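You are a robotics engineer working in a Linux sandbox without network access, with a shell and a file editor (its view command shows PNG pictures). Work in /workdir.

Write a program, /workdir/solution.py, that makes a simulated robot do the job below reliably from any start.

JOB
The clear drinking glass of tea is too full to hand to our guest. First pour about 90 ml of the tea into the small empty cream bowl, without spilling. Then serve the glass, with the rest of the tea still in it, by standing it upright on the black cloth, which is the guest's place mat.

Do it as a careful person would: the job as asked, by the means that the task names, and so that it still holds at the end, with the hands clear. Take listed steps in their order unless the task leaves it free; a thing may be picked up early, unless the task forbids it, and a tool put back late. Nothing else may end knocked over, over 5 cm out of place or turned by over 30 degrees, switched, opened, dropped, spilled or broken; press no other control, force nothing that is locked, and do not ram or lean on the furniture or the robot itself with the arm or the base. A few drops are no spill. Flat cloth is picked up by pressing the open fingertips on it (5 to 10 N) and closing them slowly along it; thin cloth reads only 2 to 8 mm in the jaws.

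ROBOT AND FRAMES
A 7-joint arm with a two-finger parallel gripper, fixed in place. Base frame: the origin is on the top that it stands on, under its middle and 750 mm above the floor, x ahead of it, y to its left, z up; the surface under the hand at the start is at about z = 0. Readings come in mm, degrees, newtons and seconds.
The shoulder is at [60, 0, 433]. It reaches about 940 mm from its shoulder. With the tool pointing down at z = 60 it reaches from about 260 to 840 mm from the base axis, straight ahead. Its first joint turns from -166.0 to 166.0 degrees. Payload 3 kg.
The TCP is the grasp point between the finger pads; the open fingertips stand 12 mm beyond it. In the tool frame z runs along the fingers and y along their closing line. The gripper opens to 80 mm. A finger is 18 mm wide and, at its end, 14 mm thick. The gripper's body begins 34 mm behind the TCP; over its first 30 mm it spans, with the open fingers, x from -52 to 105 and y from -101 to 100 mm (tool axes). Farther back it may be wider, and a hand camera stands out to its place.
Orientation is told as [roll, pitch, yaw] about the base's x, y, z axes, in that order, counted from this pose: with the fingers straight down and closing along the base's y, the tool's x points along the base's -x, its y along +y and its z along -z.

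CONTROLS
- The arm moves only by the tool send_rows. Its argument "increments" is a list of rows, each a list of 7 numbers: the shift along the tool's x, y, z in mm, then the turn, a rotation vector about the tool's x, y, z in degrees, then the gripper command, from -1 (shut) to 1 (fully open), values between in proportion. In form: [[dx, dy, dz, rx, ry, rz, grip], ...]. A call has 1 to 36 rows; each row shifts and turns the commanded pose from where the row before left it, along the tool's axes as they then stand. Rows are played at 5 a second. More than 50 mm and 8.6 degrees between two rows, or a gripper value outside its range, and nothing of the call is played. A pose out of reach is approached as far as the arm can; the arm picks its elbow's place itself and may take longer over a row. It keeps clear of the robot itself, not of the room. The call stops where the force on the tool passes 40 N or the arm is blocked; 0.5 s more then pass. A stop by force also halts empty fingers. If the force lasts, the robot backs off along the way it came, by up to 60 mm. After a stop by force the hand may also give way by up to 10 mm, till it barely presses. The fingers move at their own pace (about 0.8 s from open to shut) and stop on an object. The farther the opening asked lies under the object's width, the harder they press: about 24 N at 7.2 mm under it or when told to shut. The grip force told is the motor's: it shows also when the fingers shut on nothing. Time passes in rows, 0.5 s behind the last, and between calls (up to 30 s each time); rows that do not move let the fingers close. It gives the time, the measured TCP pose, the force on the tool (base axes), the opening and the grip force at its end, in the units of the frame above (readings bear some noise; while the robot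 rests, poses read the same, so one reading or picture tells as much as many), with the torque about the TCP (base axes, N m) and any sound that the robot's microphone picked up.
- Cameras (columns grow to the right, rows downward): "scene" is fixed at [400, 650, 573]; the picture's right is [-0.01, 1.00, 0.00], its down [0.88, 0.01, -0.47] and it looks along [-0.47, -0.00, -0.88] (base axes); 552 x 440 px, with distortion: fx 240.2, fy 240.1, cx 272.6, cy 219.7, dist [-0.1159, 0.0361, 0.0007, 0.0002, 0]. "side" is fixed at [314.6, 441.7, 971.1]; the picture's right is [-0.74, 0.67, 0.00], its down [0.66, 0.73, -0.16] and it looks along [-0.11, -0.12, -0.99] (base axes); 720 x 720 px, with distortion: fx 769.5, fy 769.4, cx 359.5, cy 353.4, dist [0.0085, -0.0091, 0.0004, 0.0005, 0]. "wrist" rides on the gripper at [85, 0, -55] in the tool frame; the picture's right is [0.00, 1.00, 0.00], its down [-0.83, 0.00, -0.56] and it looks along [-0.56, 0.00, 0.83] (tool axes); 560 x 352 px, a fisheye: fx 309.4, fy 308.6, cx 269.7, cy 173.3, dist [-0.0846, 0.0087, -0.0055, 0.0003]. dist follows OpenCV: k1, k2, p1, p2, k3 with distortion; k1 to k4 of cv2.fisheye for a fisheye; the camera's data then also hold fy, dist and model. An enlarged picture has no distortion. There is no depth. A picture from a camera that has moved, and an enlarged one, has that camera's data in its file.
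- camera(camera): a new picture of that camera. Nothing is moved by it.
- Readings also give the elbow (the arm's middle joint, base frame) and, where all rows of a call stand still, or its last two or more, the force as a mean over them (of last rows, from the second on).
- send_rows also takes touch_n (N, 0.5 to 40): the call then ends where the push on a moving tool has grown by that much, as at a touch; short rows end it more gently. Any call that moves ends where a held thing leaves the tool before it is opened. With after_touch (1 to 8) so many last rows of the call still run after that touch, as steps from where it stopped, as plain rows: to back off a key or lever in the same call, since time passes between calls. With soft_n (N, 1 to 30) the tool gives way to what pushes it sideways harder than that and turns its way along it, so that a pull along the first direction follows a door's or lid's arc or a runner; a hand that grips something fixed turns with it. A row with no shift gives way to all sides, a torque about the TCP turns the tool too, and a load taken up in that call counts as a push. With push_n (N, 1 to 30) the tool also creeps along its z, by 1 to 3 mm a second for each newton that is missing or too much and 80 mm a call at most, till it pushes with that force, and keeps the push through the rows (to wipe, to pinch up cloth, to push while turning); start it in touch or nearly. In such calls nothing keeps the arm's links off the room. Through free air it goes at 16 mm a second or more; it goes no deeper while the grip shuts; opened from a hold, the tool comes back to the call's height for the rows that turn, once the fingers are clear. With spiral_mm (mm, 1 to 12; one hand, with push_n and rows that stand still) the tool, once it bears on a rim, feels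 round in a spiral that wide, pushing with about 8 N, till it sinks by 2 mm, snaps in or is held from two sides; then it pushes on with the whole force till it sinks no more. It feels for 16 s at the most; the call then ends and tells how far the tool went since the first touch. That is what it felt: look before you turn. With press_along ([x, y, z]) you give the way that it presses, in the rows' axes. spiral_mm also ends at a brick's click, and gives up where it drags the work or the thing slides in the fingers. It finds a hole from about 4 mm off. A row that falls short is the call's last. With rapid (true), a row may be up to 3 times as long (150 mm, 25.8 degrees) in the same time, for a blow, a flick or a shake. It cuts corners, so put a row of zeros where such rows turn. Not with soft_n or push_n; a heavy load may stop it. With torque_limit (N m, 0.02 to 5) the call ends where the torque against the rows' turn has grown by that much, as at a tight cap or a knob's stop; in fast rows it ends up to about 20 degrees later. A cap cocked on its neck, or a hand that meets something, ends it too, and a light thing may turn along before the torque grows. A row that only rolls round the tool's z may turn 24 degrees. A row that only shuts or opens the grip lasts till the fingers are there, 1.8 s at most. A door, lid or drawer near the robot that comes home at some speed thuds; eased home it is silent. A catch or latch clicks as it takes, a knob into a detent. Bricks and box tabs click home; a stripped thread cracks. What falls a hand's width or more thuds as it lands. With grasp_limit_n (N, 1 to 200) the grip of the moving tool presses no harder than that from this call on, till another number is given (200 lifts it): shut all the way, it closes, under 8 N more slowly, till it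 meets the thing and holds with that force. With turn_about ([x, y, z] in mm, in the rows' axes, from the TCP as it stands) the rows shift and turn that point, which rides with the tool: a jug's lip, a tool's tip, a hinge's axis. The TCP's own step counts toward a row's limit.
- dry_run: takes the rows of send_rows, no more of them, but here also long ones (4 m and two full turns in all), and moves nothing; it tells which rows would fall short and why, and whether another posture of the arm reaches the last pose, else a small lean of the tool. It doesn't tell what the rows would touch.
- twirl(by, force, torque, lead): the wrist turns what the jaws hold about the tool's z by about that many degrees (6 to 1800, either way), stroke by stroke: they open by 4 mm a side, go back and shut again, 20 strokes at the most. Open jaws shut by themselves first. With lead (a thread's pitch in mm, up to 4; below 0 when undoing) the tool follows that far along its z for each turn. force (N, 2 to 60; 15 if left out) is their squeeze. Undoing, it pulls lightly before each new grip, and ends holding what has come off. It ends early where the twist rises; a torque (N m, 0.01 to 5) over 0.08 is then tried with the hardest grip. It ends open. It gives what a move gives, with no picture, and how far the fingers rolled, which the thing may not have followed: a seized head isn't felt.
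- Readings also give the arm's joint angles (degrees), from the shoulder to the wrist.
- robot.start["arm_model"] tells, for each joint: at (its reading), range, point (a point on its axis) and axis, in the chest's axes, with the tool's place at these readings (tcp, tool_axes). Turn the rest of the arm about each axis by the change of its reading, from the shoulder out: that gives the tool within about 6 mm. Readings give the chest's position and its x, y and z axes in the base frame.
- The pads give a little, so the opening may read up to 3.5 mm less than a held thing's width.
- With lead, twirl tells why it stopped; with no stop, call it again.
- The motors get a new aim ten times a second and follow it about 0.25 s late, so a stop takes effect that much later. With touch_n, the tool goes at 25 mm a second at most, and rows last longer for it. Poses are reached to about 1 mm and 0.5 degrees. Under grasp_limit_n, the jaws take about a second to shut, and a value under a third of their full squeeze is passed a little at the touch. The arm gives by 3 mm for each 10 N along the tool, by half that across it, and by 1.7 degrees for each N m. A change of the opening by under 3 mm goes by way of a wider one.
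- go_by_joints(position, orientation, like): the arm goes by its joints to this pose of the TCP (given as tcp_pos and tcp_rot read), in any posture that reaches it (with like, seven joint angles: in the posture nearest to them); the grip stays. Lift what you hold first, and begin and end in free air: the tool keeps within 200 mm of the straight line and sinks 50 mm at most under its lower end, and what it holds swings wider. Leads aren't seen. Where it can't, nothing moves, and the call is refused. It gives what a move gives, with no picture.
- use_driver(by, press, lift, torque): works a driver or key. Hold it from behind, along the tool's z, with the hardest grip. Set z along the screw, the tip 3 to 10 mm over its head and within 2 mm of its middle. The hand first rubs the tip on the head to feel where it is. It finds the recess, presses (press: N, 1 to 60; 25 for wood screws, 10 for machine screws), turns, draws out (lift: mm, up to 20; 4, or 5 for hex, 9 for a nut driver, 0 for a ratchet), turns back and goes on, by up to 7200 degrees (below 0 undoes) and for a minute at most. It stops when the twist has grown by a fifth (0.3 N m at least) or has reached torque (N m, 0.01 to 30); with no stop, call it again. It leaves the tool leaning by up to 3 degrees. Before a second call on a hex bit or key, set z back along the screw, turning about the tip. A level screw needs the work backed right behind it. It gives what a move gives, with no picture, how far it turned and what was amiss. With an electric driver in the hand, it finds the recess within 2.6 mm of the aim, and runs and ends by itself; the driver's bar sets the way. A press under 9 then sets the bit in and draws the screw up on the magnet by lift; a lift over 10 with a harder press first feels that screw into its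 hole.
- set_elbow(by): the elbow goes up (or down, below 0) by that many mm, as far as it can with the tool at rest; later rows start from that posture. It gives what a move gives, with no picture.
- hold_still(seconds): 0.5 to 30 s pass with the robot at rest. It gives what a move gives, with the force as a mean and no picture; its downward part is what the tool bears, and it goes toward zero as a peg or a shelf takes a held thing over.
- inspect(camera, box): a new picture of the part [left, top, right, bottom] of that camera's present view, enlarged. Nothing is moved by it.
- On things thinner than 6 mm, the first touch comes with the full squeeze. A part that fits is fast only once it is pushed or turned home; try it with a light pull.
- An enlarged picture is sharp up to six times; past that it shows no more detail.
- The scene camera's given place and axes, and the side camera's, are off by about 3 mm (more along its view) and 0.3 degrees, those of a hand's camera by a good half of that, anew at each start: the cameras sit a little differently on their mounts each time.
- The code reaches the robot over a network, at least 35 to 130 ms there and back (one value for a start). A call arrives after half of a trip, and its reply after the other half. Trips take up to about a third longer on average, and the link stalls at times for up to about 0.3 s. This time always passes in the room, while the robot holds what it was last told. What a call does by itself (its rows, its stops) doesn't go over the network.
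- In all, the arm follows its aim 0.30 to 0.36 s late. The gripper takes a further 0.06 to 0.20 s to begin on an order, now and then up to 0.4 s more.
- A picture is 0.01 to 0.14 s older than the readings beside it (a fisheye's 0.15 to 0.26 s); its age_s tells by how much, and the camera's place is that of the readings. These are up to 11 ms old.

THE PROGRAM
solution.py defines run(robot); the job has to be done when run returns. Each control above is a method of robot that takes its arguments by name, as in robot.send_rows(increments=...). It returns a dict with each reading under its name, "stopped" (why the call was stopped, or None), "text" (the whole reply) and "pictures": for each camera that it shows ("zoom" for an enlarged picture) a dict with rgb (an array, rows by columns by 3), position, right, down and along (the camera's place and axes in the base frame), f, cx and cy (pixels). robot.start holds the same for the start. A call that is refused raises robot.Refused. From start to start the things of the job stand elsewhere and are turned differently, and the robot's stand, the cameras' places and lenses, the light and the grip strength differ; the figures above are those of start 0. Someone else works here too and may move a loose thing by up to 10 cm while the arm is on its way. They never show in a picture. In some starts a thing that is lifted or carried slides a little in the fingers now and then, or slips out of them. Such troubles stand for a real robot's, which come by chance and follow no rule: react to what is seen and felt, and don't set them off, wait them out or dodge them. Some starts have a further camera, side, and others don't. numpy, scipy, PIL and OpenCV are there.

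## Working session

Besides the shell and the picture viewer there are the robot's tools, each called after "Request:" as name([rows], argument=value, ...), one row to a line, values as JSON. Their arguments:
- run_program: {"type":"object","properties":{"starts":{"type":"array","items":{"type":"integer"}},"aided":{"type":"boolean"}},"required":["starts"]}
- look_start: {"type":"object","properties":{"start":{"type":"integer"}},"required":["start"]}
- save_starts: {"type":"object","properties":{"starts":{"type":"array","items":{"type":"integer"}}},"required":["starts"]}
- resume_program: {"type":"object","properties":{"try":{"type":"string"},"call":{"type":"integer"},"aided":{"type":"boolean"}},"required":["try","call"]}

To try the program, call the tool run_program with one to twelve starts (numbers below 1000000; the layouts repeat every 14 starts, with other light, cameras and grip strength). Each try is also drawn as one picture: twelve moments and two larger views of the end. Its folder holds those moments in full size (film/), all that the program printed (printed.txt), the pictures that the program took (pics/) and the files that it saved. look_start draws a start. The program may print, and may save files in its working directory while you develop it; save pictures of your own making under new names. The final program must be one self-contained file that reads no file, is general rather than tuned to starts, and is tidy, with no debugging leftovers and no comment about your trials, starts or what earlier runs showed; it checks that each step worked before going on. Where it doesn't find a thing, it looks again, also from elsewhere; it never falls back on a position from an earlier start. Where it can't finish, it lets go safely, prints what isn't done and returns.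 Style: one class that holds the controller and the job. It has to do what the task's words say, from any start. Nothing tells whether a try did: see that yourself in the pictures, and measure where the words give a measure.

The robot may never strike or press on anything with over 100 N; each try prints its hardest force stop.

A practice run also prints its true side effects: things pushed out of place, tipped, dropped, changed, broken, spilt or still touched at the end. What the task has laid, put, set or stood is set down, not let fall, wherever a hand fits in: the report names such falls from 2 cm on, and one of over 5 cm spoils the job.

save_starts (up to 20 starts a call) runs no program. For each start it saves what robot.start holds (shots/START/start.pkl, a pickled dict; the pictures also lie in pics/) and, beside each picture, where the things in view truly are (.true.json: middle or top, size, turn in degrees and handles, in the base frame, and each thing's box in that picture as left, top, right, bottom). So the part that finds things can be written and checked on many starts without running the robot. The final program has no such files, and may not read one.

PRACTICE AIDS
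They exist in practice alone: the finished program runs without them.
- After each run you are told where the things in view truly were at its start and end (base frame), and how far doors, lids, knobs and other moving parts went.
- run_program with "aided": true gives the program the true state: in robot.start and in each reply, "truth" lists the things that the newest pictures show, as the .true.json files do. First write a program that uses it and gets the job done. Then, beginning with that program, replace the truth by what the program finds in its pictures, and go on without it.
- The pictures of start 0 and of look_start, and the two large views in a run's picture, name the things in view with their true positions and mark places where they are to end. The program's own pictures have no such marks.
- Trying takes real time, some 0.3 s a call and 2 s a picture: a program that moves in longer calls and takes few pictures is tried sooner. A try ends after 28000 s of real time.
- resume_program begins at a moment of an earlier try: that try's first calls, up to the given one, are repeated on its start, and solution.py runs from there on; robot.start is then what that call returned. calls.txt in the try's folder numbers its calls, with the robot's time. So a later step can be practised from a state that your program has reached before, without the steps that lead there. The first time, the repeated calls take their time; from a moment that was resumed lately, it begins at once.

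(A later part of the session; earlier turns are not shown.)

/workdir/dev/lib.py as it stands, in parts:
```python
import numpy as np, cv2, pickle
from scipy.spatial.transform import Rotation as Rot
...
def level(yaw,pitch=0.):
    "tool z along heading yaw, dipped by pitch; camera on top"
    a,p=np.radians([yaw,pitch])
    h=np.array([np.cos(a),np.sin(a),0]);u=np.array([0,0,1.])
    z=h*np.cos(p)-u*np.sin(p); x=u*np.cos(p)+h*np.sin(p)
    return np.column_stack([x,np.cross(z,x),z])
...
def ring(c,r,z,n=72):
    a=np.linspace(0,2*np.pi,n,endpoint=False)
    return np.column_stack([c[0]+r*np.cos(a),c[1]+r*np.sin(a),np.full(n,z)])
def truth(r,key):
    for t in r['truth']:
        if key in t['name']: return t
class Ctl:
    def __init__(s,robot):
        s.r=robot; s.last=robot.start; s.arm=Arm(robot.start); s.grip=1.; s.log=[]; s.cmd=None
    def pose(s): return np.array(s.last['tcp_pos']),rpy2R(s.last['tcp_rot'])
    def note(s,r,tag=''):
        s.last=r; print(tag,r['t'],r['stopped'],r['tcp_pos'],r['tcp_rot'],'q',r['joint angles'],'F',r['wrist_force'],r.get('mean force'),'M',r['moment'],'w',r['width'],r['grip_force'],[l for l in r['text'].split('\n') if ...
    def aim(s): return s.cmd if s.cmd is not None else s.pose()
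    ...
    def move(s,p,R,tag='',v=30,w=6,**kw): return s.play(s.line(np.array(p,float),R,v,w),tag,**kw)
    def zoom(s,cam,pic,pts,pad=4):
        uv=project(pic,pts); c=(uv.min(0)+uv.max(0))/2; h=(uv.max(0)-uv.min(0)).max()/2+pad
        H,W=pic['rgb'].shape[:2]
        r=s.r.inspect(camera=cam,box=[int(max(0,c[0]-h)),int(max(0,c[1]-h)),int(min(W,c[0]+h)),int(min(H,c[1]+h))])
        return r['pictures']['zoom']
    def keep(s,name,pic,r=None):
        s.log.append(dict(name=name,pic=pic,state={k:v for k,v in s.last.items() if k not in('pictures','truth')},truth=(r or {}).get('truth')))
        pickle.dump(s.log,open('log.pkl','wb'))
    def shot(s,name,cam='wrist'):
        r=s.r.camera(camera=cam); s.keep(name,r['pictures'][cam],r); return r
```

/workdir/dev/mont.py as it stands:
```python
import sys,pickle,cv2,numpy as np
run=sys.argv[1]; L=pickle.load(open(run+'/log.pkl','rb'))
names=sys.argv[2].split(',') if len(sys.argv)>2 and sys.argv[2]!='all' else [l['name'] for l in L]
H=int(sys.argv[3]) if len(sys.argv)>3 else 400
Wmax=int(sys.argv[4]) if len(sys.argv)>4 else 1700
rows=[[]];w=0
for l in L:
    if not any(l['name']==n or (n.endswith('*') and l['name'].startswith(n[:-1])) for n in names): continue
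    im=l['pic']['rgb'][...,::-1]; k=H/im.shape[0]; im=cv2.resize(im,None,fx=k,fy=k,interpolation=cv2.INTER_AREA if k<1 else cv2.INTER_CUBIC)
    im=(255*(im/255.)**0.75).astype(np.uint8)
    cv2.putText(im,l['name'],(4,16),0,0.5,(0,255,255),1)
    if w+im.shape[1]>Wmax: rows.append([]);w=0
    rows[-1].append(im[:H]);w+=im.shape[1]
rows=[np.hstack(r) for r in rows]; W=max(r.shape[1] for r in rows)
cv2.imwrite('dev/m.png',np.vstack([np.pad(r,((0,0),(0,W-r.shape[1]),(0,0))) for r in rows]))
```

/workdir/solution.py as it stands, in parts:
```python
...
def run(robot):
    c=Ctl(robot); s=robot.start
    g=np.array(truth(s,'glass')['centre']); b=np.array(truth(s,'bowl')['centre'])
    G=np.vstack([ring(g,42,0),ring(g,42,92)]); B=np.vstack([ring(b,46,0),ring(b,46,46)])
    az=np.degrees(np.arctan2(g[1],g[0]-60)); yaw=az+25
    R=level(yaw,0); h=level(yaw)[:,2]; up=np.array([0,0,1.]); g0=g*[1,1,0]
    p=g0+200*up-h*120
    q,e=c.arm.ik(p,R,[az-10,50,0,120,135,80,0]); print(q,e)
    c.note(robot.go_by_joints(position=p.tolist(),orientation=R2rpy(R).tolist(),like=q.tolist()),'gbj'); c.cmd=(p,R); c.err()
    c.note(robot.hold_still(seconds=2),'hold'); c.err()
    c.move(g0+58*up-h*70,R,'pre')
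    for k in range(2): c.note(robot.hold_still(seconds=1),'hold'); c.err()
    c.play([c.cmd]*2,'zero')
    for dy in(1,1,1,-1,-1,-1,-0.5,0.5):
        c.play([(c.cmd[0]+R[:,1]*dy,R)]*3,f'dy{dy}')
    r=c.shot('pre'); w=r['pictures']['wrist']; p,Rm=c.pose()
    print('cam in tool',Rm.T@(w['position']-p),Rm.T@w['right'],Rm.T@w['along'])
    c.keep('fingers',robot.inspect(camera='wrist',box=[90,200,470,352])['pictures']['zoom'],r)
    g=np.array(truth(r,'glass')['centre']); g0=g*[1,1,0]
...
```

```bash
cd /workdir; head -42 runs/005_start6/printed.txt | cut -c1-200; python3 dev/mont.py runs/005_start6 all 352
```

```text
[ 57.36639738  46.03865903   0.16928999 107.89501423 139.28785876
  69.57601674  16.55784483] 0.0008590130087032547
gbj 4.2 None [350.3, 653.6, 200.0] [51.5, 89.9, -33.3] q [57.2, 46.1, 0.3, 107.8, 139.1, 69.5, 16.6] F [0.3, -0.2, 0.4] None M [-0.01, -0.02, 0.01] w 79.9 0.0 []
    err [0.   0.53 0.07] [ 0.05 -0.06 -0.08]
hold 6.8 None [350.0, 653.7, 200.1] [47.9, 89.9, -36.9] q [57.2, 46.1, 0.3, 107.8, 139.1, 69.5, 16.6] F [0.1, -0.1, 0.1] [0.05, 0.08, -0.02] M [0.01, 0.02, 0.01] w 79.9 0.0 []
    err [0.1  0.24 0.19] [ 0.05 -0.07 -0.07]
pre 9.1 None [345.1, 704.3, 57.0] [72.8, 89.9, -11.9] q [59.5, 72.4, 1.2, 81.3, 141.3, 68.2, 15.1] F [-0.3, -0.6, 1.0] None M [0.02, -0.01, -0.03] w 79.9 0.1 []
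    err [-1.   -0.1   1.03] [ 0.15 -0.03 -0.1 ]
hold 10.7 None [345.2, 704.1, 57.1] [48.1, 89.9, -36.6] q [59.5, 72.4, 1.2, 81.3, 141.3, 68.2, 15.1] F [0.6, -0.6, 0.0] [-0.18, 0.04, 0.07] M [-0.04, 0.0, -0.04] w 79.9 0.0 []
    err [-0.9  -0.01  0.82] [ 0.15 -0.07 -0.07]
hold 12.3 None [345.2, 704.1, 57.1] [47.9, 89.9, -36.9] q [59.5, 72.4, 1.2, 81.3, 141.3, 68.2, 15.1] F [-0.8, 0.3, 0.4] [0.05, 0.01, 0.04] M [0.05, 0.0, -0.02] w 79.9 0.1 []
    err [-0.9  -0.01  0.82] [ 0.05 -0.07 -0.07]
zero 13.5 None [345.2, 704.1, 57.1] [47.7, 89.9, -37.0] q [59.5, 72.4, 1.2, 81.3, 141.3, 68.2, 15.1] F [0.6, 0.2, 0.3] [-0.18, 0.1, 0.07] M [-0.02, -0.01, 0.02] w 79.9 0.1 []
    err [-0.9  -0.01  0.82] [ 0.15 -0.07 -0.07]
dy1 14.8 None [346.5, 703.9, 56.9] [45.7, 89.9, -39.0] q [59.4, 72.5, 1.2, 81.2, 141.3, 68.1, 15.1] F [1.1, -0.5, -0.5] [0.07, -0.05, 0.11] M [0.0, 0.01, -0.01] w 79.9 0.1 []
    err [-1.1   0.26  0.51] [ 0.15 -0.07 -0.07]
dy1 16.1 None [347.4, 703.9, 57.0] [47.0, 89.9, -37.7] q [59.3, 72.5, 1.2, 81.1, 141.2, 68.1, 15.2] F [0.2, -0.3, 0.6] [-0.05, 0.11, -0.06] M [0.01, -0.01, 0.03] w 79.9 0.0 []
    err [-1.    0.16  0.42] [ 0.15 -0.07 -0.07]
dy1 17.4 None [347.4, 703.9, 57.1] [47.8, 89.9, -36.9] q [59.4, 72.5, 1.2, 81.1, 141.2, 68.1, 15.2] F [0.7, -0.3, -0.8] [-0.15, 0.22, 0.51] M [-0.02, 0.02, -0.03] w 79.9 0.0 []
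    err [-0.9  -0.84  0.42] [ 0.15 -0.07 -0.07]
dy-1 18.8 None [347.4, 703.8, 58.0] [47.0, 89.9, -37.7] q [59.3, 72.4, 1.2, 81.2, 141.2, 68.1, 15.2] F [0.2, -0.1, 0.4] [-0.08, 0.31, 0.01] M [0.05, 0.0, 0.0] w 79.9 0.0 []
    err [0.   0.15 0.33] [ 0.15 -0.07 -0.07]
dy-1 20.1 None [346.3, 704.1, 57.9] [49.3, 89.9, -35.4] q [59.4, 72.3, 1.3, 81.3, 141.2, 68.1, 15.1] F [-0.1, 0.5, -0.1] [0.02, 0.09, -0.07] M [0.0, -0.01, 0.01] w 79.9 0.0 []
    err [-0.1   0.08  0.72] [ 0.15 -0.07 -0.08]
dy-1 21.4 None [345.1, 703.0, 58.1] [49.2, 89.9, -35.6] q [59.3, 72.1, 1.3, 81.7, 141.2, 68.2, 14.9] F [-0.2, -0.6, 0.0] [-0.03, 0.24, -0.24] M [-0.01, -0.02, 0.0] w 79.9 0.1 []
    err [ 0.1  -0.21 -0.26] [ 0.05 -0.07 -0.08]
dy-0.5 22.8 None [344.1, 703.3, 57.8] [46.8, 89.9, -37.9] q [59.3, 72.1, 1.4, 81.8, 141.3, 68.2, 14.8] F [-0.5, 0.1, 0.5] [-0.08, 0.34, 0.11] M [0.0, -0.02, -0.03] w 79.9 0.1 []
    err [-0.2  -0.68  0.12] [ 0.15 -0.07 -0.07]
dy0.5 24.1 None [344.8, 702.4, 56.8] [44.6, 89.9, -40.1] q [59.3, 72.2, 1.4, 81.8, 141.2, 68.3, 14.8] F [-0.9, -0.1, -0.1] [0.23, 0.22, 0.16] M [0.03, 0.02, 0.0] w 79.9 0.1 []
    err [-1.2  -0.57 -0.84] [ 0.15 -0.07 -0.07]
cam in tool [ 86.23124247   1.21010059 -54.24065338] [-9.27150536e-04  1.00005680e+00 -1.28095835e-03] [-5.61873546e-01  5.62107129e-04  8.27216920e-01]
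in 27.1 None [342.4, 742.6, 58.1] [38.5, 89.9, -46.2] q [62.0, 77.0, 1.2, 70.9, 142.2, 62.9, 17.9] F [0.2, -0.3, -0.6] None M [0.0, 0.0, -0.03] w 79.9 0.1 []
    err [ 0.1   0.66 -0.58] [ 0.15 -0.08 -0.06]
in 29.9 None [339.4, 766.9, 56.7] [40.3, 89.9, -44.4] q [63.3, 81.3, 1.6, 62.2, 142.1, 58.8, 20.0] F [-0.2, -0.3, -0.3] None M [0.0, -0.02, 0.01] w 79.9 0.1 []
    err [-1.3  -0.15 -0.11] [ 0.15 -0.08 -0.06]
{'name': 'brush water glass', 'centre': [339.0, 773.0, 46.0], 'size': [80.0, 78.0, 92.0], 'yaw': 161.0, 'tilt': 0, 'foot_top_z': [0.0, 92.0]}
hold 40.6 None [339.5, 766.9, 56.8] [46.5, 89.9, -38.2] q [63.3, 81.3, 1.6, 62.2, 142.1, 58.8, 20.0] F [0.3, 0.3, 0.6] [-0.05, -0.03, 0.08] M [0.03, 0.0, 0.02] w 79.9 0.0 []
close 42.8 None [339.5, 766.9, 56.8] [46.5, 89.9, -38.2] q [63.3, 81.4, 1.6, 62.2, 142.1, 58.8, 20.0] F [-0.9, -0.2, -0.4] [0.18, 0.07, 0.07] M [-0.04, 0.01, 0.02] w 76.7 43.0 []
    err [-1.2  -0.05 -0.12] [ 0.15 -0.07 -0.07]
{'name': 'brush water glass', 'centre': [339.0, 773.0, 46.0], 'size': [80.0, 78.0, 92.0], 'yaw': 161.0, 'tilt': 0, 'foot_top_z': [0.0, 92.0]}
```

View /workdir/dev/m.png

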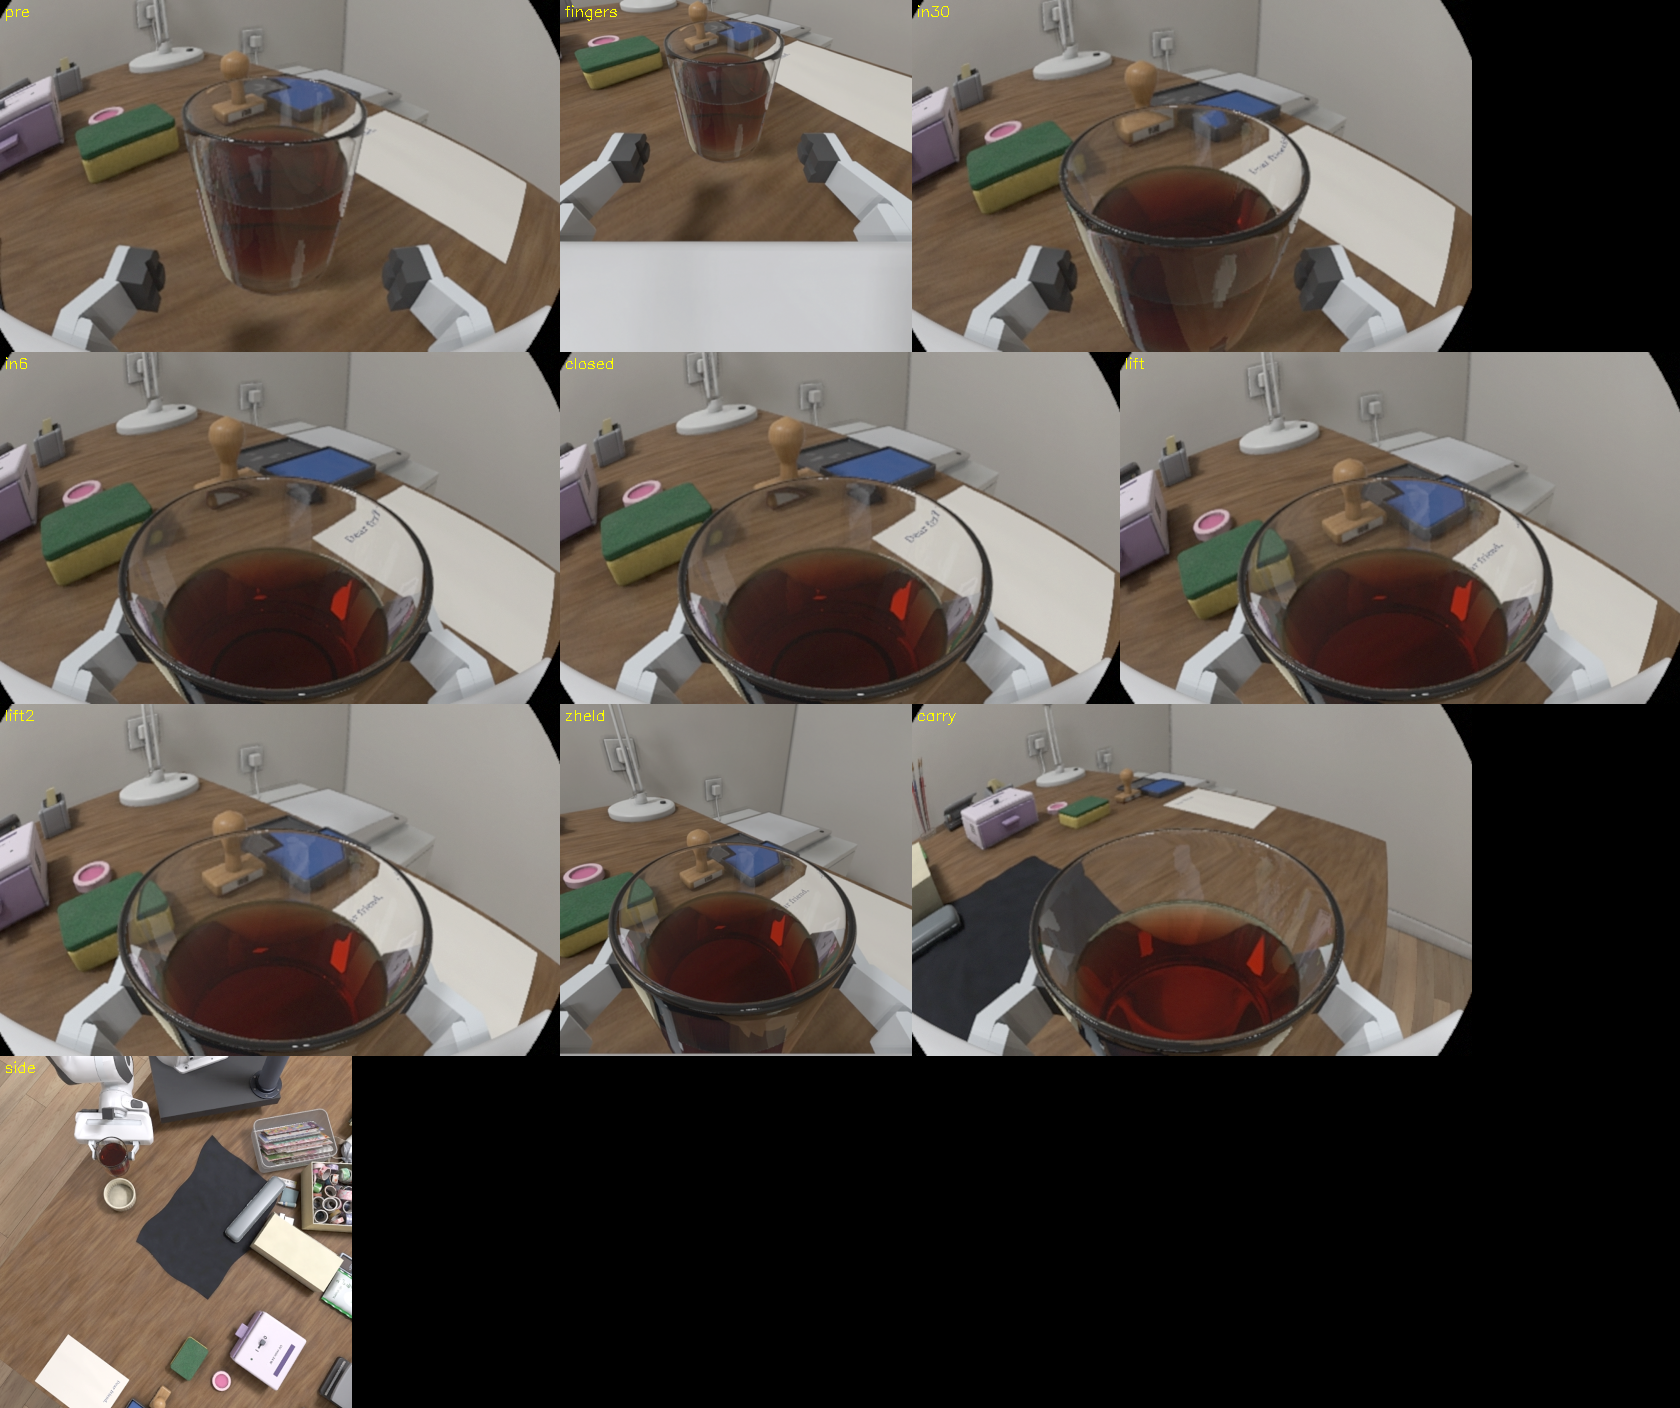

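```bash
cd /workdir; tail -5 runs/005_start6/calls.txt; sed -i "s/s.arm=Arm(robot.start);/s.arm=Arm(robot.start) if 'arm_model' in robot.start else None;/" dev/lib.py
cat > dev/p4.py <<'E'
def run(robot):
    c=Ctl(robot); s=robot.start; print(list(s)); c.grip=-1
    c.note(robot.hold_still(seconds=0.5))
    b=np.array([300.,393,0]); up=np.array([0,0,1.])
    az=np.degrees(np.arctan2(b[1],b[0]-60)); yaw=az+20; h=level(yaw)[:,2]
    c.cmd=(b+158*up-h*70,level(yaw))
    lip=np.array([35.2,0,45.2])
    def at(t,z): R=level(yaw,t); return b-12*h+z*up-R@lip,R
    def zl(t): return 46+8+33/np.tan(np.radians(t+2.6))
    B=np.vstack([ring(b,60,0),ring(b,60,150)])
    side=robot.camera(camera='side')['pictures']['side']; scene=robot.camera(camera='scene')['pictures']['scene']
    c.move(*at(25,150),'t25',v=10,w=2); c.shot('t25')
    c.move(*at(33,zl(33)),'t33',v=10,w=1); c.shot('t33')
    c.note(robot.hold_still(seconds=30),'hold')
    for t in (37,39,41,43,46,49,52,55):
        c.move(*at(t,zl(t)),f't{t}',v=10,w=0.7); r=c.shot(f't{t}')
        if t in(43,52): c.keep(f's{t}',c.zoom('scene',scene,B)); c.keep(f'd{t}',c.zoom('side',side,B))
        c.note(robot.hold_still(seconds=30),'hold'); r=c.shot(f'h{t}'); print(truth(r,'glass'))
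    c.move(*at(33,zl(33)),'back',v=10,w=3); c.shot('back')
    c.move(*at(0,190),'back',v=15,w=3); c.shot('back0')
    c.note(robot.hold_still(seconds=30),'hold');c.note(robot.hold_still(seconds=30),'hold')
    B=np.vstack([ring(b,50,0),ring(b,50,50)])
    c.keep(f'bscene',c.zoom('scene',scene,B)); c.keep(f'bside',c.zoom('side',side,B))
E
cat dev/lib.py dev/p4.py > solution.py
```

```text
30 137.0 s inspect
31 138.9 s send_rows
32 146.4 s send_rows
33 146.6 s camera
34 146.7 s camera
```

Request:
resume_program(try="005_start6", call=34, aided=true)

```text
start 6: the program crashed; ended at 283 s after 19 calls; force stops 0; side effects: water jar tipped; water jar is still touched; picture: runs/006_start6/film.png
truly, at the start (base frame, mm): brush water glass middle [339.0, 773.0, 46.0], turned 161.0 degrees; brush bowl middle [300.0, 393.0, 23.0], turned 129.0 degrees; work cloth middle [51.0, 500.0, 1.0]
truly, at the end (base frame, mm): brush water glass middle [286.0, 323.0, 78.0], turned 149.0 degrees; brush bowl middle [300.0, 393.0, 23.0], turned 129.0 degrees; work cloth middle [51.0, 500.0, 1.0]; pen case lid middle [-81.0, 500.0, 22.0], turned to -0.0 degrees (shut 0.0, open 115.0); pen case middle [-81.0, 500.0, 7.0], turned 45.0 degrees
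truly, parts that move: resin lamp switch slides from 0 (shut) to 12 (open) mm: 0 at the start, 0 to 0 on the way, 0 at the end; resin lamp drawer slides from 0 (shut) to 105 (open) mm: 0 at the start, 0 to 0 on the way, 0 at the end; pen case lid turns from 0 (shut) to 115 (open) degrees: -0 at the start, -0 to -0 on the way, -0 at the end
3.1, -7.4, 159.5, 144.8, 68.6, 1.3] F [-0.5, 1.1, -4.2] None M [0.0, -0.02, 0.02] w 76.5 43.1 []
    err [ 0.5  -0.35  0.14] [0.14 0.   0.12]
t33 155.7 None [285.7, 325.9, 94.3] [0.3, 57.1, -100.9] q [53.7, 29.3, -7.3, 154.5, 147.9, 62.1, 1.1] F [-0.3, -0.2, -4.3] None M [-0.01, 0.01, 0.02] w 76.5 43.0 []
    err [-0.49 -0.74  0.88] [ 0.13  0.1  -0.28]
hold 186.4 None [285.8, 325.8, 94.3] [0.3, 57.1, -100.9] q [53.7, 29.3, -7.3, 154.5, 147.9, 62.1, 1.1] F [0.6, 0.2, -4.2] [-0.03, 0.02, -4.49] M [0.0, -0.01, 0.02] w 76.5 42.4 []
t37 189.0 None [286.7, 325.4, 93.3] [0.2, 53.1, -101.1] q [54.8, 28.1, -6.9, 153.4, 148.5, 56.0, 2.4] F [1.1, -0.5, -5.0] None M [0.04, -0.02, 0.01] w 76.5 42.9 []
    err [0.49 0.34 0.12] [ 0.05  0.1  -0.19]
hold 219.7 None [286.6, 325.4, 93.2] [0.2, 53.1, -101.1] q [54.8, 28.1, -6.9, 153.4, 148.5, 56.0, 2.4] F [0.3, 0.2, -4.5] [0.01, -0.02, -4.47] M [0.02, 0.0, -0.01] w 76.5 42.9 []
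{'name': 'brush water glass', 'centre': [286.0, 324.0, 81.0], 'size': [80.0, 78.0, 92.0], 'yaw': 149.0, 'tilt': 36, 'foot_top_z': [13.0, 149.0]}
t39 221.5 None [285.5, 325.9, 91.6] [-0.1, 51.1, -101.4] q [55.3, 27.9, -6.6, 152.7, 148.8, 53.1, 3.2] F [0.9, -1.3, -3.8] None M [0.06, -0.02, -0.03] w 76.5 42.4 []
    err [-0.11 -0.94  0.91] [ 0.11  0.1  -0.01]
hold 252.2 None [285.6, 325.8, 91.6] [-0.1, 51.1, -101.4] q [55.3, 27.9, -6.6, 152.7, 148.8, 53.1, 3.2] F [0.0, 0.7, -4.5] [0.01, 0.0, -4.48] M [0.02, 0.03, 0.0] w 76.5 43.4 []
{'name': 'brush water glass', 'centre': [285.0, 324.0, 79.0], 'size': [80.0, 78.0, 92.0], 'yaw': 149.0, 'tilt': 38, 'foot_top_z': [11.0, 147.0]}
t41 254.1 None [286.6, 325.5, 90.9] [0.1, 49.3, -101.2] q [55.8, 27.6, -6.5, 152.0, 149.0, 50.3, 3.6] F [0.6, 0.7, -4.8] None M [0.04, -0.02, -0.02] w 76.5 42.6 []
    err [-0.38  0.22  0.85] [ 0.06  0.3  -0.14]
Traceback (most recent call last):
  File "solution.py", line 118, in run
    c.note(robot.hold_still(seconds=30),'hold'); r=c.shot(f'h{t}'); print(truth(r,'glass'))
           ~~~~~~~~~~~~~~~~^^^^^^^^^^^^
Refused: the controller broke the call off; the robot may have moved
```

```bash
cd /workdir; tail -5 runs/006_start6/calls.txt; head -5 runs/006_start6/printed.txt | cut -c1-400; python3 dev/mont.py runs/006_start6 t25,t33,t37,h39,t41 352; ls runs/006_start6/film
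```

```text
48 221.6 s camera
49 252.2 s hold_still
50 252.3 s camera
51 254.1 s send_rows
52 254.2 s camera
['stopped', 'text', 't', 'tcp_pos', 'tcp_rot', 'wrist_force', 'moment', 'width', 'grip_force', 'joint angles', 'elbow', 'chest position', 'chest axes', 'taken', 'truth', 'pictures', 'arm_model']
 147.5 None [286.0, 324.9, 158.0] [40.0, 89.9, -61.2] q [44.1, 37.2, -9.8, 159.2, 135.8, 105.5, -6.8] F [-0.1, 0.1, -4.3] [0.13, -0.04, -4.39] M [-0.01, 0.02, 0.0] w 76.5 42.5 []
t25 152.3 None [286.3, 326.9, 137.6] [-0.4, 65.0, -101.7] q [50.9, 23.1, -7.4, 159.5, 144.8, 68.6, 1.3] F [-0.5, 1.1, -4.2] None M [0.0, -0.02, 0.02] w 76.5 43.1 []
    err [ 0.5  -0.35  0.14] [0.14 0.   0.12]
t33 155.7 None [285.7, 325.9, 94.3] [0.3, 57.1, -100.9] q [53.7, 29.3, -7.3, 154.5, 147.9, 62.1, 1.1] F [-0.3, -0.2, -4.3] None M [-0.01, 0.01, 0.02] w 76.5 43.0 []
00_0s.png
01_12s.png
02_17s.png
03_30s.png
04_40s.png
05_106s.png
06_137s.png
07_148s.png
08_156s.png
09_220s.png
10_252s.png
11_283s.png
```

View /workdir/dev/m.png

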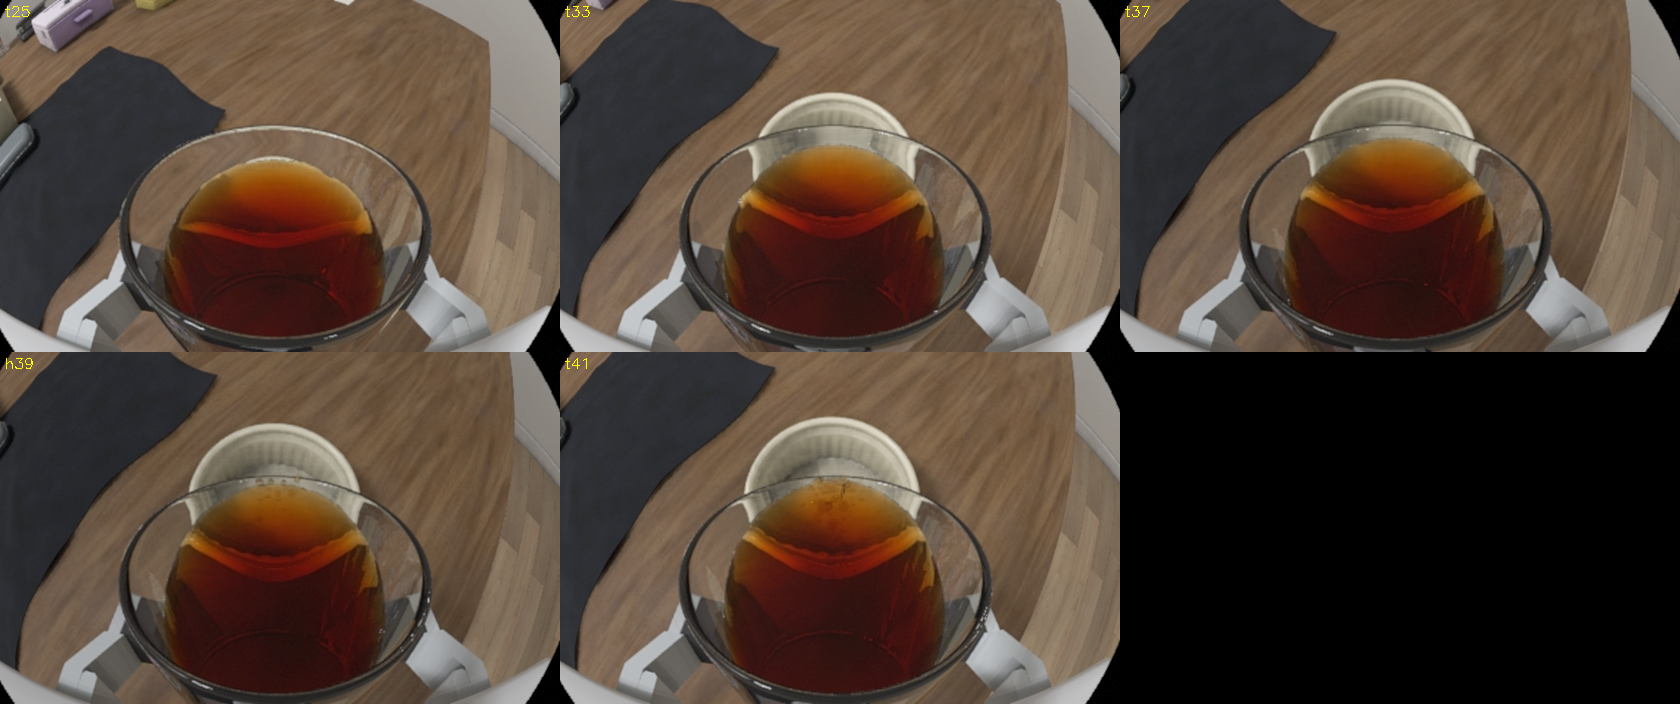

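View /workdir/runs/006_start6/film.png

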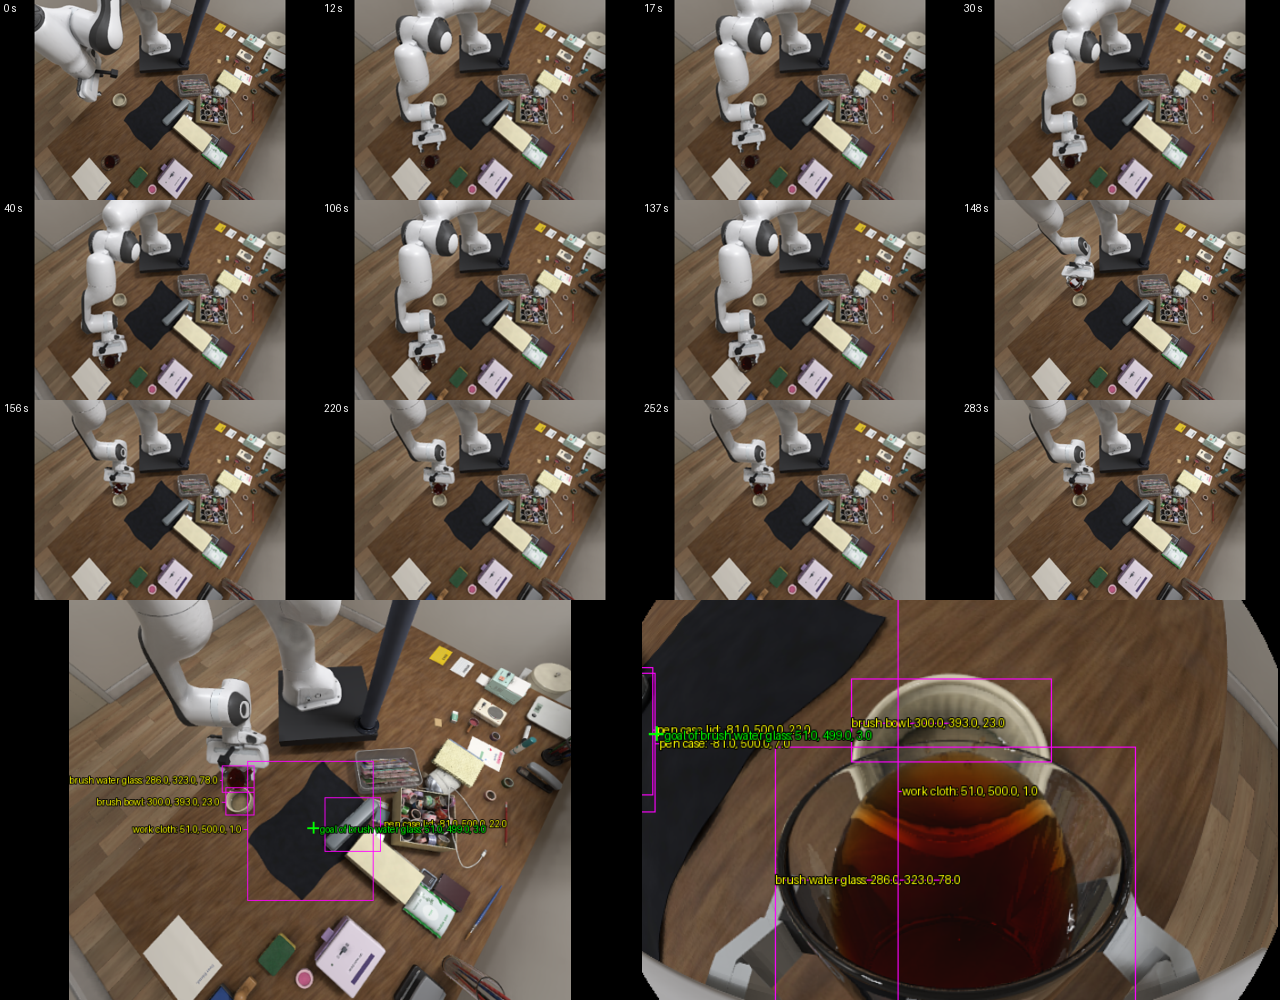

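```bash
cd /workdir; python3 - <<'E'
s=open('dev/lib.py').read()
s=s.replace("import numpy as np, cv2, pickle","import numpy as np, cv2, pickle, time, warnings\nwarnings.simplefilter('ignore'); T0=time.time()")
s=s.replace("print(tag,r['t'],","print(round(time.time()-T0),tag,r['t'],")
open('dev/lib.py','w').write(s)
s=open('dev/p4.py').read()
s=s.replace("c.note(robot.hold_still(seconds=30),'hold')\n    for t in (37,39,41,43,46,49,52,55):","c.note(robot.hold_still(seconds=2),'hold')\n    for t in (38,43,46,49,52,55):")
s=s.replace("c.note(robot.hold_still(seconds=30),'hold'); r=c.shot(f'h{t}')","c.note(robot.hold_still(seconds=2),'hold');c.note(robot.hold_still(seconds=3),'hold'); r=c.shot(f'h{t}')")
s=s.replace("c.note(robot.hold_still(seconds=30),'hold');c.note(robot.hold_still(seconds=30),'hold')","for k in range(6): c.note(robot.hold_still(seconds=10),'hold')")
open('dev/p4.py','w').write(s)
E
cat dev/lib.py dev/p4.py > solution.py
```

```text
(no output)
```

Request:
resume_program(try="005_start6", call=34, aided=true)

```text
start 6: the program ran to its end; ended at 284 s after 54 calls; force stops 0; side effects: spilled 32 ml or g; water jar is still touched; something was spilt; picture: runs/007_start6/film.png
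truly, at the start (base frame, mm): brush water glass middle [339.0, 773.0, 46.0], turned 161.0 degrees; brush bowl middle [300.0, 393.0, 23.0], turned 129.0 degrees; work cloth middle [51.0, 500.0, 1.0]
truly, at the end (base frame, mm): brush water glass middle [291.0, 344.0, 144.0], turned 144.0 degrees; brush bowl middle [300.0, 393.0, 23.0], turned 129.0 degrees; work cloth middle [51.0, 500.0, 1.0]; pen case lid middle [-81.0, 500.0, 22.0], turned to -0.0 degrees (shut 0.0, open 115.0); pen case middle [-81.0, 500.0, 7.0], turned 45.0 degrees
truly, parts that move: pen case lid turns from 0 (shut) to 115 (open) degrees: -0 at the start, -0 to -0 on the way, -0 at the end
0, 0.07, -3.96] M [0.01, -0.02, -0.02] w 76.5 42.9 []
{'name': 'brush water glass', 'centre': [286.0, 324.0, 80.0], 'size': [80.0, 78.0, 92.0], 'yaw': 153.0, 'tilt': 51, 'foot_top_z': [11.0, 149.0]}
737 t55 205.8 None [287.3, 328.3, 91.3] [0.1, 35.1, -101.3] q [59.3, 26.4, -4.5, 145.7, 148.0, 29.0, 10.2] F [0.2, 0.3, -3.2] None M [0.08, 0.03, -0.01] w 76.5 42.1 []
    err [0.4  0.35 0.87] [-0.04  0.1  -0.09]
780 hold 208.6 None [287.3, 328.3, 91.2] [0.1, 35.1, -101.3] q [59.3, 26.4, -4.5, 145.7, 148.1, 29.0, 10.2] F [0.5, 1.3, -3.6] [0.04, -0.03, -3.87] M [-0.01, -0.03, 0.01] w 76.5 42.6 []
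827 hold 212.2 None [287.3, 328.3, 91.3] [0.1, 35.1, -101.3] q [59.3, 26.4, -4.5, 145.7, 148.1, 29.0, 10.2] F [-0.2, -0.3, -3.1] [-0.02, -0.07, -3.65] M [0.03, -0.01, -0.04] w 76.5 42.7 []
{'name': 'brush water glass', 'centre': [286.0, 323.0, 80.0], 'size': [80.0, 78.0, 92.0], 'yaw': 154.0, 'tilt': 54, 'foot_top_z': [11.0, 149.0]}
867 back 215.4 None [287.1, 325.6, 94.0] [-0.3, 56.9, -101.6] q [54.4, 29.4, -8.0, 154.3, 147.8, 62.0, 1.9] F [-0.6, -0.2, -3.2] None M [0.02, 0.02, 0.01] w 76.5 42.4 []
    err [-0.75  0.69  1.03] [ 0.14 -0.1   0.1 ]
879 back 219.7 None [289.5, 337.9, 155.3] [-16.3, 89.9, -117.7] q [45.2, 37.5, -8.7, 157.7, 138.3, 104.6, -5.8] F [-0.8, 0.6, -4.2] None M [-0.02, 0.01, 0.03] w 76.5 42.7 []
    err [0.5  0.61 1.11] [ 0.01 -0.1   0.03]
900 hold 230.4 None [289.6, 337.8, 155.3] [-12.3, 89.9, -113.7] q [45.2, 37.5, -8.7, 157.7, 138.4, 104.6, -5.8] F [0.7, 1.0, -4.0] [0.0, 0.08, -3.79] M [-0.02, -0.03, 0.0] w 76.5 42.6 []
917 hold 241.1 None [289.6, 337.8, 155.3] [-13.1, 89.9, -114.5] q [45.2, 37.5, -8.7, 157.7, 138.4, 104.6, -5.8] F [0.4, -0.5, -3.5] [0.09, 0.03, -3.8] M [-0.01, -0.01, 0.02] w 76.5 41.8 []
934 hold 251.7 None [289.6, 337.8, 155.3] [-12.4, 89.9, -113.8] q [45.2, 37.5, -8.7, 157.7, 138.4, 104.6, -5.8] F [0.2, -0.4, -3.3] [-0.06, 0.01, -3.85] M [-0.01, 0.05, 0.01] w 76.5 42.3 []
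951 hold 262.2 None [289.6, 337.8, 155.3] [-12.2, 89.9, -113.7] q [45.2, 37.5, -8.7, 157.7, 138.4, 104.6, -5.8] F [-0.3, -1.4, -3.9] [0.04, 0.18, -3.81] M [0.01, 0.01, 0.01] w 76.5 42.2 []
966 hold 272.9 None [289.6, 337.8, 155.3] [-12.1, 89.9, -113.6] q [45.2, 37.5, -8.7, 157.7, 138.4, 104.6, -5.8] F [0.5, 0.6, -3.8] [0.01, 0.03, -3.82] M [-0.03, 0.0, 0.05] w 76.5 42.5 []
985 hold 283.5 None [289.6, 337.8, 155.3] [-13.2, 89.9, -114.6] q [45.2, 37.5, -8.7, 157.7, 138.4, 104.6, -5.8] F [-0.2, 0.2, -3.9] [0.03, 0.01, -3.81] M [-0.03, 0.01, 0.03] w 76.5 42.4 []
```

```bash
cd /workdir; grep -v err runs/007_start6/printed.txt | sed -E 's/q \[[^]]*\] F \[[^]]*\]//' | cut -c1-130 | head -32; python3 dev/mont.py runs/007_start6 t43,s43,d43,h43,t49,t52,s52,d52,bscene,bside 400 2000
```

```text
['stopped', 'text', 't', 'tcp_pos', 'tcp_rot', 'wrist_force', 'moment', 'width', 'grip_force', 'joint angles', 'elbow', 'chest pos
3  147.5 None [286.0, 324.9, 158.0] [40.0, 89.9, -61.1]  [0.13, -0.04, -4.39] M [-0.01, 0.02, 0.0] w 76.5 42.5 []
23 t25 152.3 None [287.0, 327.2, 137.9] [0.3, 65.0, -101.0]  None M [0.0, -0.02, 0.02] w 76.5 43.1 []
56 t33 155.8 None [286.2, 326.4, 94.7] [0.2, 57.1, -101.0]  None M [-0.01, 0.0, 0.02] w 76.5 43.0 []
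67 hold 158.5 None [286.3, 326.4, 94.7] [0.2, 57.1, -101.0]  [-0.12, 0.06, -4.46] M [0.0, -0.01, 0.02] w 76.5 42.5 []
93 t38 161.4 None [286.2, 326.2, 91.9] [0.3, 52.1, -101.1]  None M [0.04, -0.02, 0.01] w 76.5 43.0 []
104 hold 164.2 None [286.3, 326.2, 91.9] [0.3, 52.1, -101.1]  [0.03, -0.05, -4.38] M [0.02, 0.0, -0.01] w 76.5 43.1 []
110 hold 167.8 None [286.3, 326.2, 91.9] [0.3, 52.1, -101.1]  [0.15, -0.22, -4.38] M [0.06, -0.02, -0.03] w 76.5 42.5 []
{'name': 'brush water glass', 'centre': [286.0, 324.0, 80.0], 'size': [80.0, 78.0, 92.0], 'yaw': 149.0, 'tilt': 38, 'foot_top_z': 
141 t43 170.8 None [286.8, 325.6, 91.5] [-0.1, 47.1, -101.4]  None M [0.04, 0.02, 0.0] w 76.5 42.9 []
201 hold 173.8 None [286.8, 325.5, 91.5] [-0.1, 47.1, -101.4]  [0.13, 0.14, -4.47] M [0.05, -0.02, -0.02] w 76.5 42.7 []
261 hold 177.4 None [286.8, 325.5, 91.5] [-0.1, 47.1, -101.4]  [-0.03, 0.03, -4.36] M [0.05, -0.02, 0.02] w 76.5 42.6 []
{'name': 'brush water glass', 'centre': [286.0, 322.0, 79.0], 'size': [80.0, 78.0, 92.0], 'yaw': 150.0, 'tilt': 43, 'foot_top_z': 
303 t46 179.7 None [286.4, 326.8, 91.3] [0.3, 44.0, -101.1]  None M [0.07, -0.04, -0.01] w 76.5 42.5 []
358 hold 182.4 None [286.4, 326.6, 91.2] [0.3, 44.0, -101.1]  [0.02, 0.1, -4.31] M [0.08, 0.0, 0.0] w 76.5 42.4 []
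411 hold 186.0 None [286.4, 326.6, 91.2] [0.3, 44.0, -101.1]  [0.01, -0.12, -4.24] M [0.03, -0.05, 0.0] w 76.5 43.1 []
{'name': 'brush water glass', 'centre': [286.0, 323.0, 79.0], 'size': [80.0, 78.0, 92.0], 'yaw': 151.0, 'tilt': 46, 'foot_top_z': 
451 t49 188.2 None [286.8, 327.0, 91.3] [0.3, 41.1, -101.0]  None M [0.06, 0.02, 0.02] w 76.5 42.7 []
495 hold 191.0 None [286.8, 327.0, 91.2] [0.3, 41.1, -101.0]  [-0.12, 0.04, -4.06] M [0.01, 0.0, -0.01] w 76.5 42.4 []
549 hold 194.6 None [286.8, 327.0, 91.2] [0.3, 41.1, -101.0]  [0.1, -0.09, -4.07] M [0.05, -0.02, 0.0] w 76.5 43.2 []
{'name': 'brush water glass', 'centre': [286.0, 323.0, 79.0], 'size': [80.0, 78.0, 92.0], 'yaw': 152.0, 'tilt': 48, 'foot_top_z': 
598 t52 196.8 None [286.9, 328.2, 91.7] [0.2, 38.1, -101.2]  None M [0.03, -0.02, -0.01] w 76.5 42.6 []
661 hold 200.0 None [286.8, 328.2, 91.6] [0.2, 38.1, -101.2]  [-0.13, 0.12, -3.96] M [0.06, 0.0, 0.02] w 76.5 42.3 []
705 hold 203.6 None [286.8, 328.2, 91.7] [0.2, 38.1, -101.2]  [0.0, 0.07, -3.96] M [0.01, -0.02, -0.02] w 76.5 42.9 []
{'name': 'brush water glass', 'centre': [286.0, 324.0, 80.0], 'size': [80.0, 78.0, 92.0], 'yaw': 153.0, 'tilt': 51, 'foot_top_z': 
737 t55 205.8 None [287.3, 328.3, 91.3] [0.1, 35.1, -101.3]  None M [0.08, 0.03, -0.01] w 76.5 42.1 []
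780 hold 208.6 None [287.3, 328.3, 91.2] [0.1, 35.1, -101.3]  [0.04, -0.03, -3.87] M [-0.01, -0.03, 0.01] w 76.5 42.6 []
827 hold 212.2 None [287.3, 328.3, 91.3] [0.1, 35.1, -101.3]  [-0.02, -0.07, -3.65] M [0.03, -0.01, -0.04] w 76.5 42.7 []
{'name': 'brush water glass', 'centre': [286.0, 323.0, 80.0], 'size': [80.0, 78.0, 92.0], 'yaw': 154.0, 'tilt': 54, 'foot_top_z': 
867 back 215.4 None [287.1, 325.6, 94.0] [-0.3, 56.9, -101.6]  None M [0.02, 0.02, 0.01] w 76.5 42.4 []
879 back 219.7 None [289.5, 337.9, 155.3] [-16.3, 89.9, -117.7]  None M [-0.02, 0.01, 0.03] w 76.5 42.7 []
900 hold 230.4 None [289.6, 337.8, 155.3] [-12.3, 89.9, -113.7]  [0.0, 0.08, -3.79] M [-0.02, -0.03, 0.0] w 76.5 42.6 []
```

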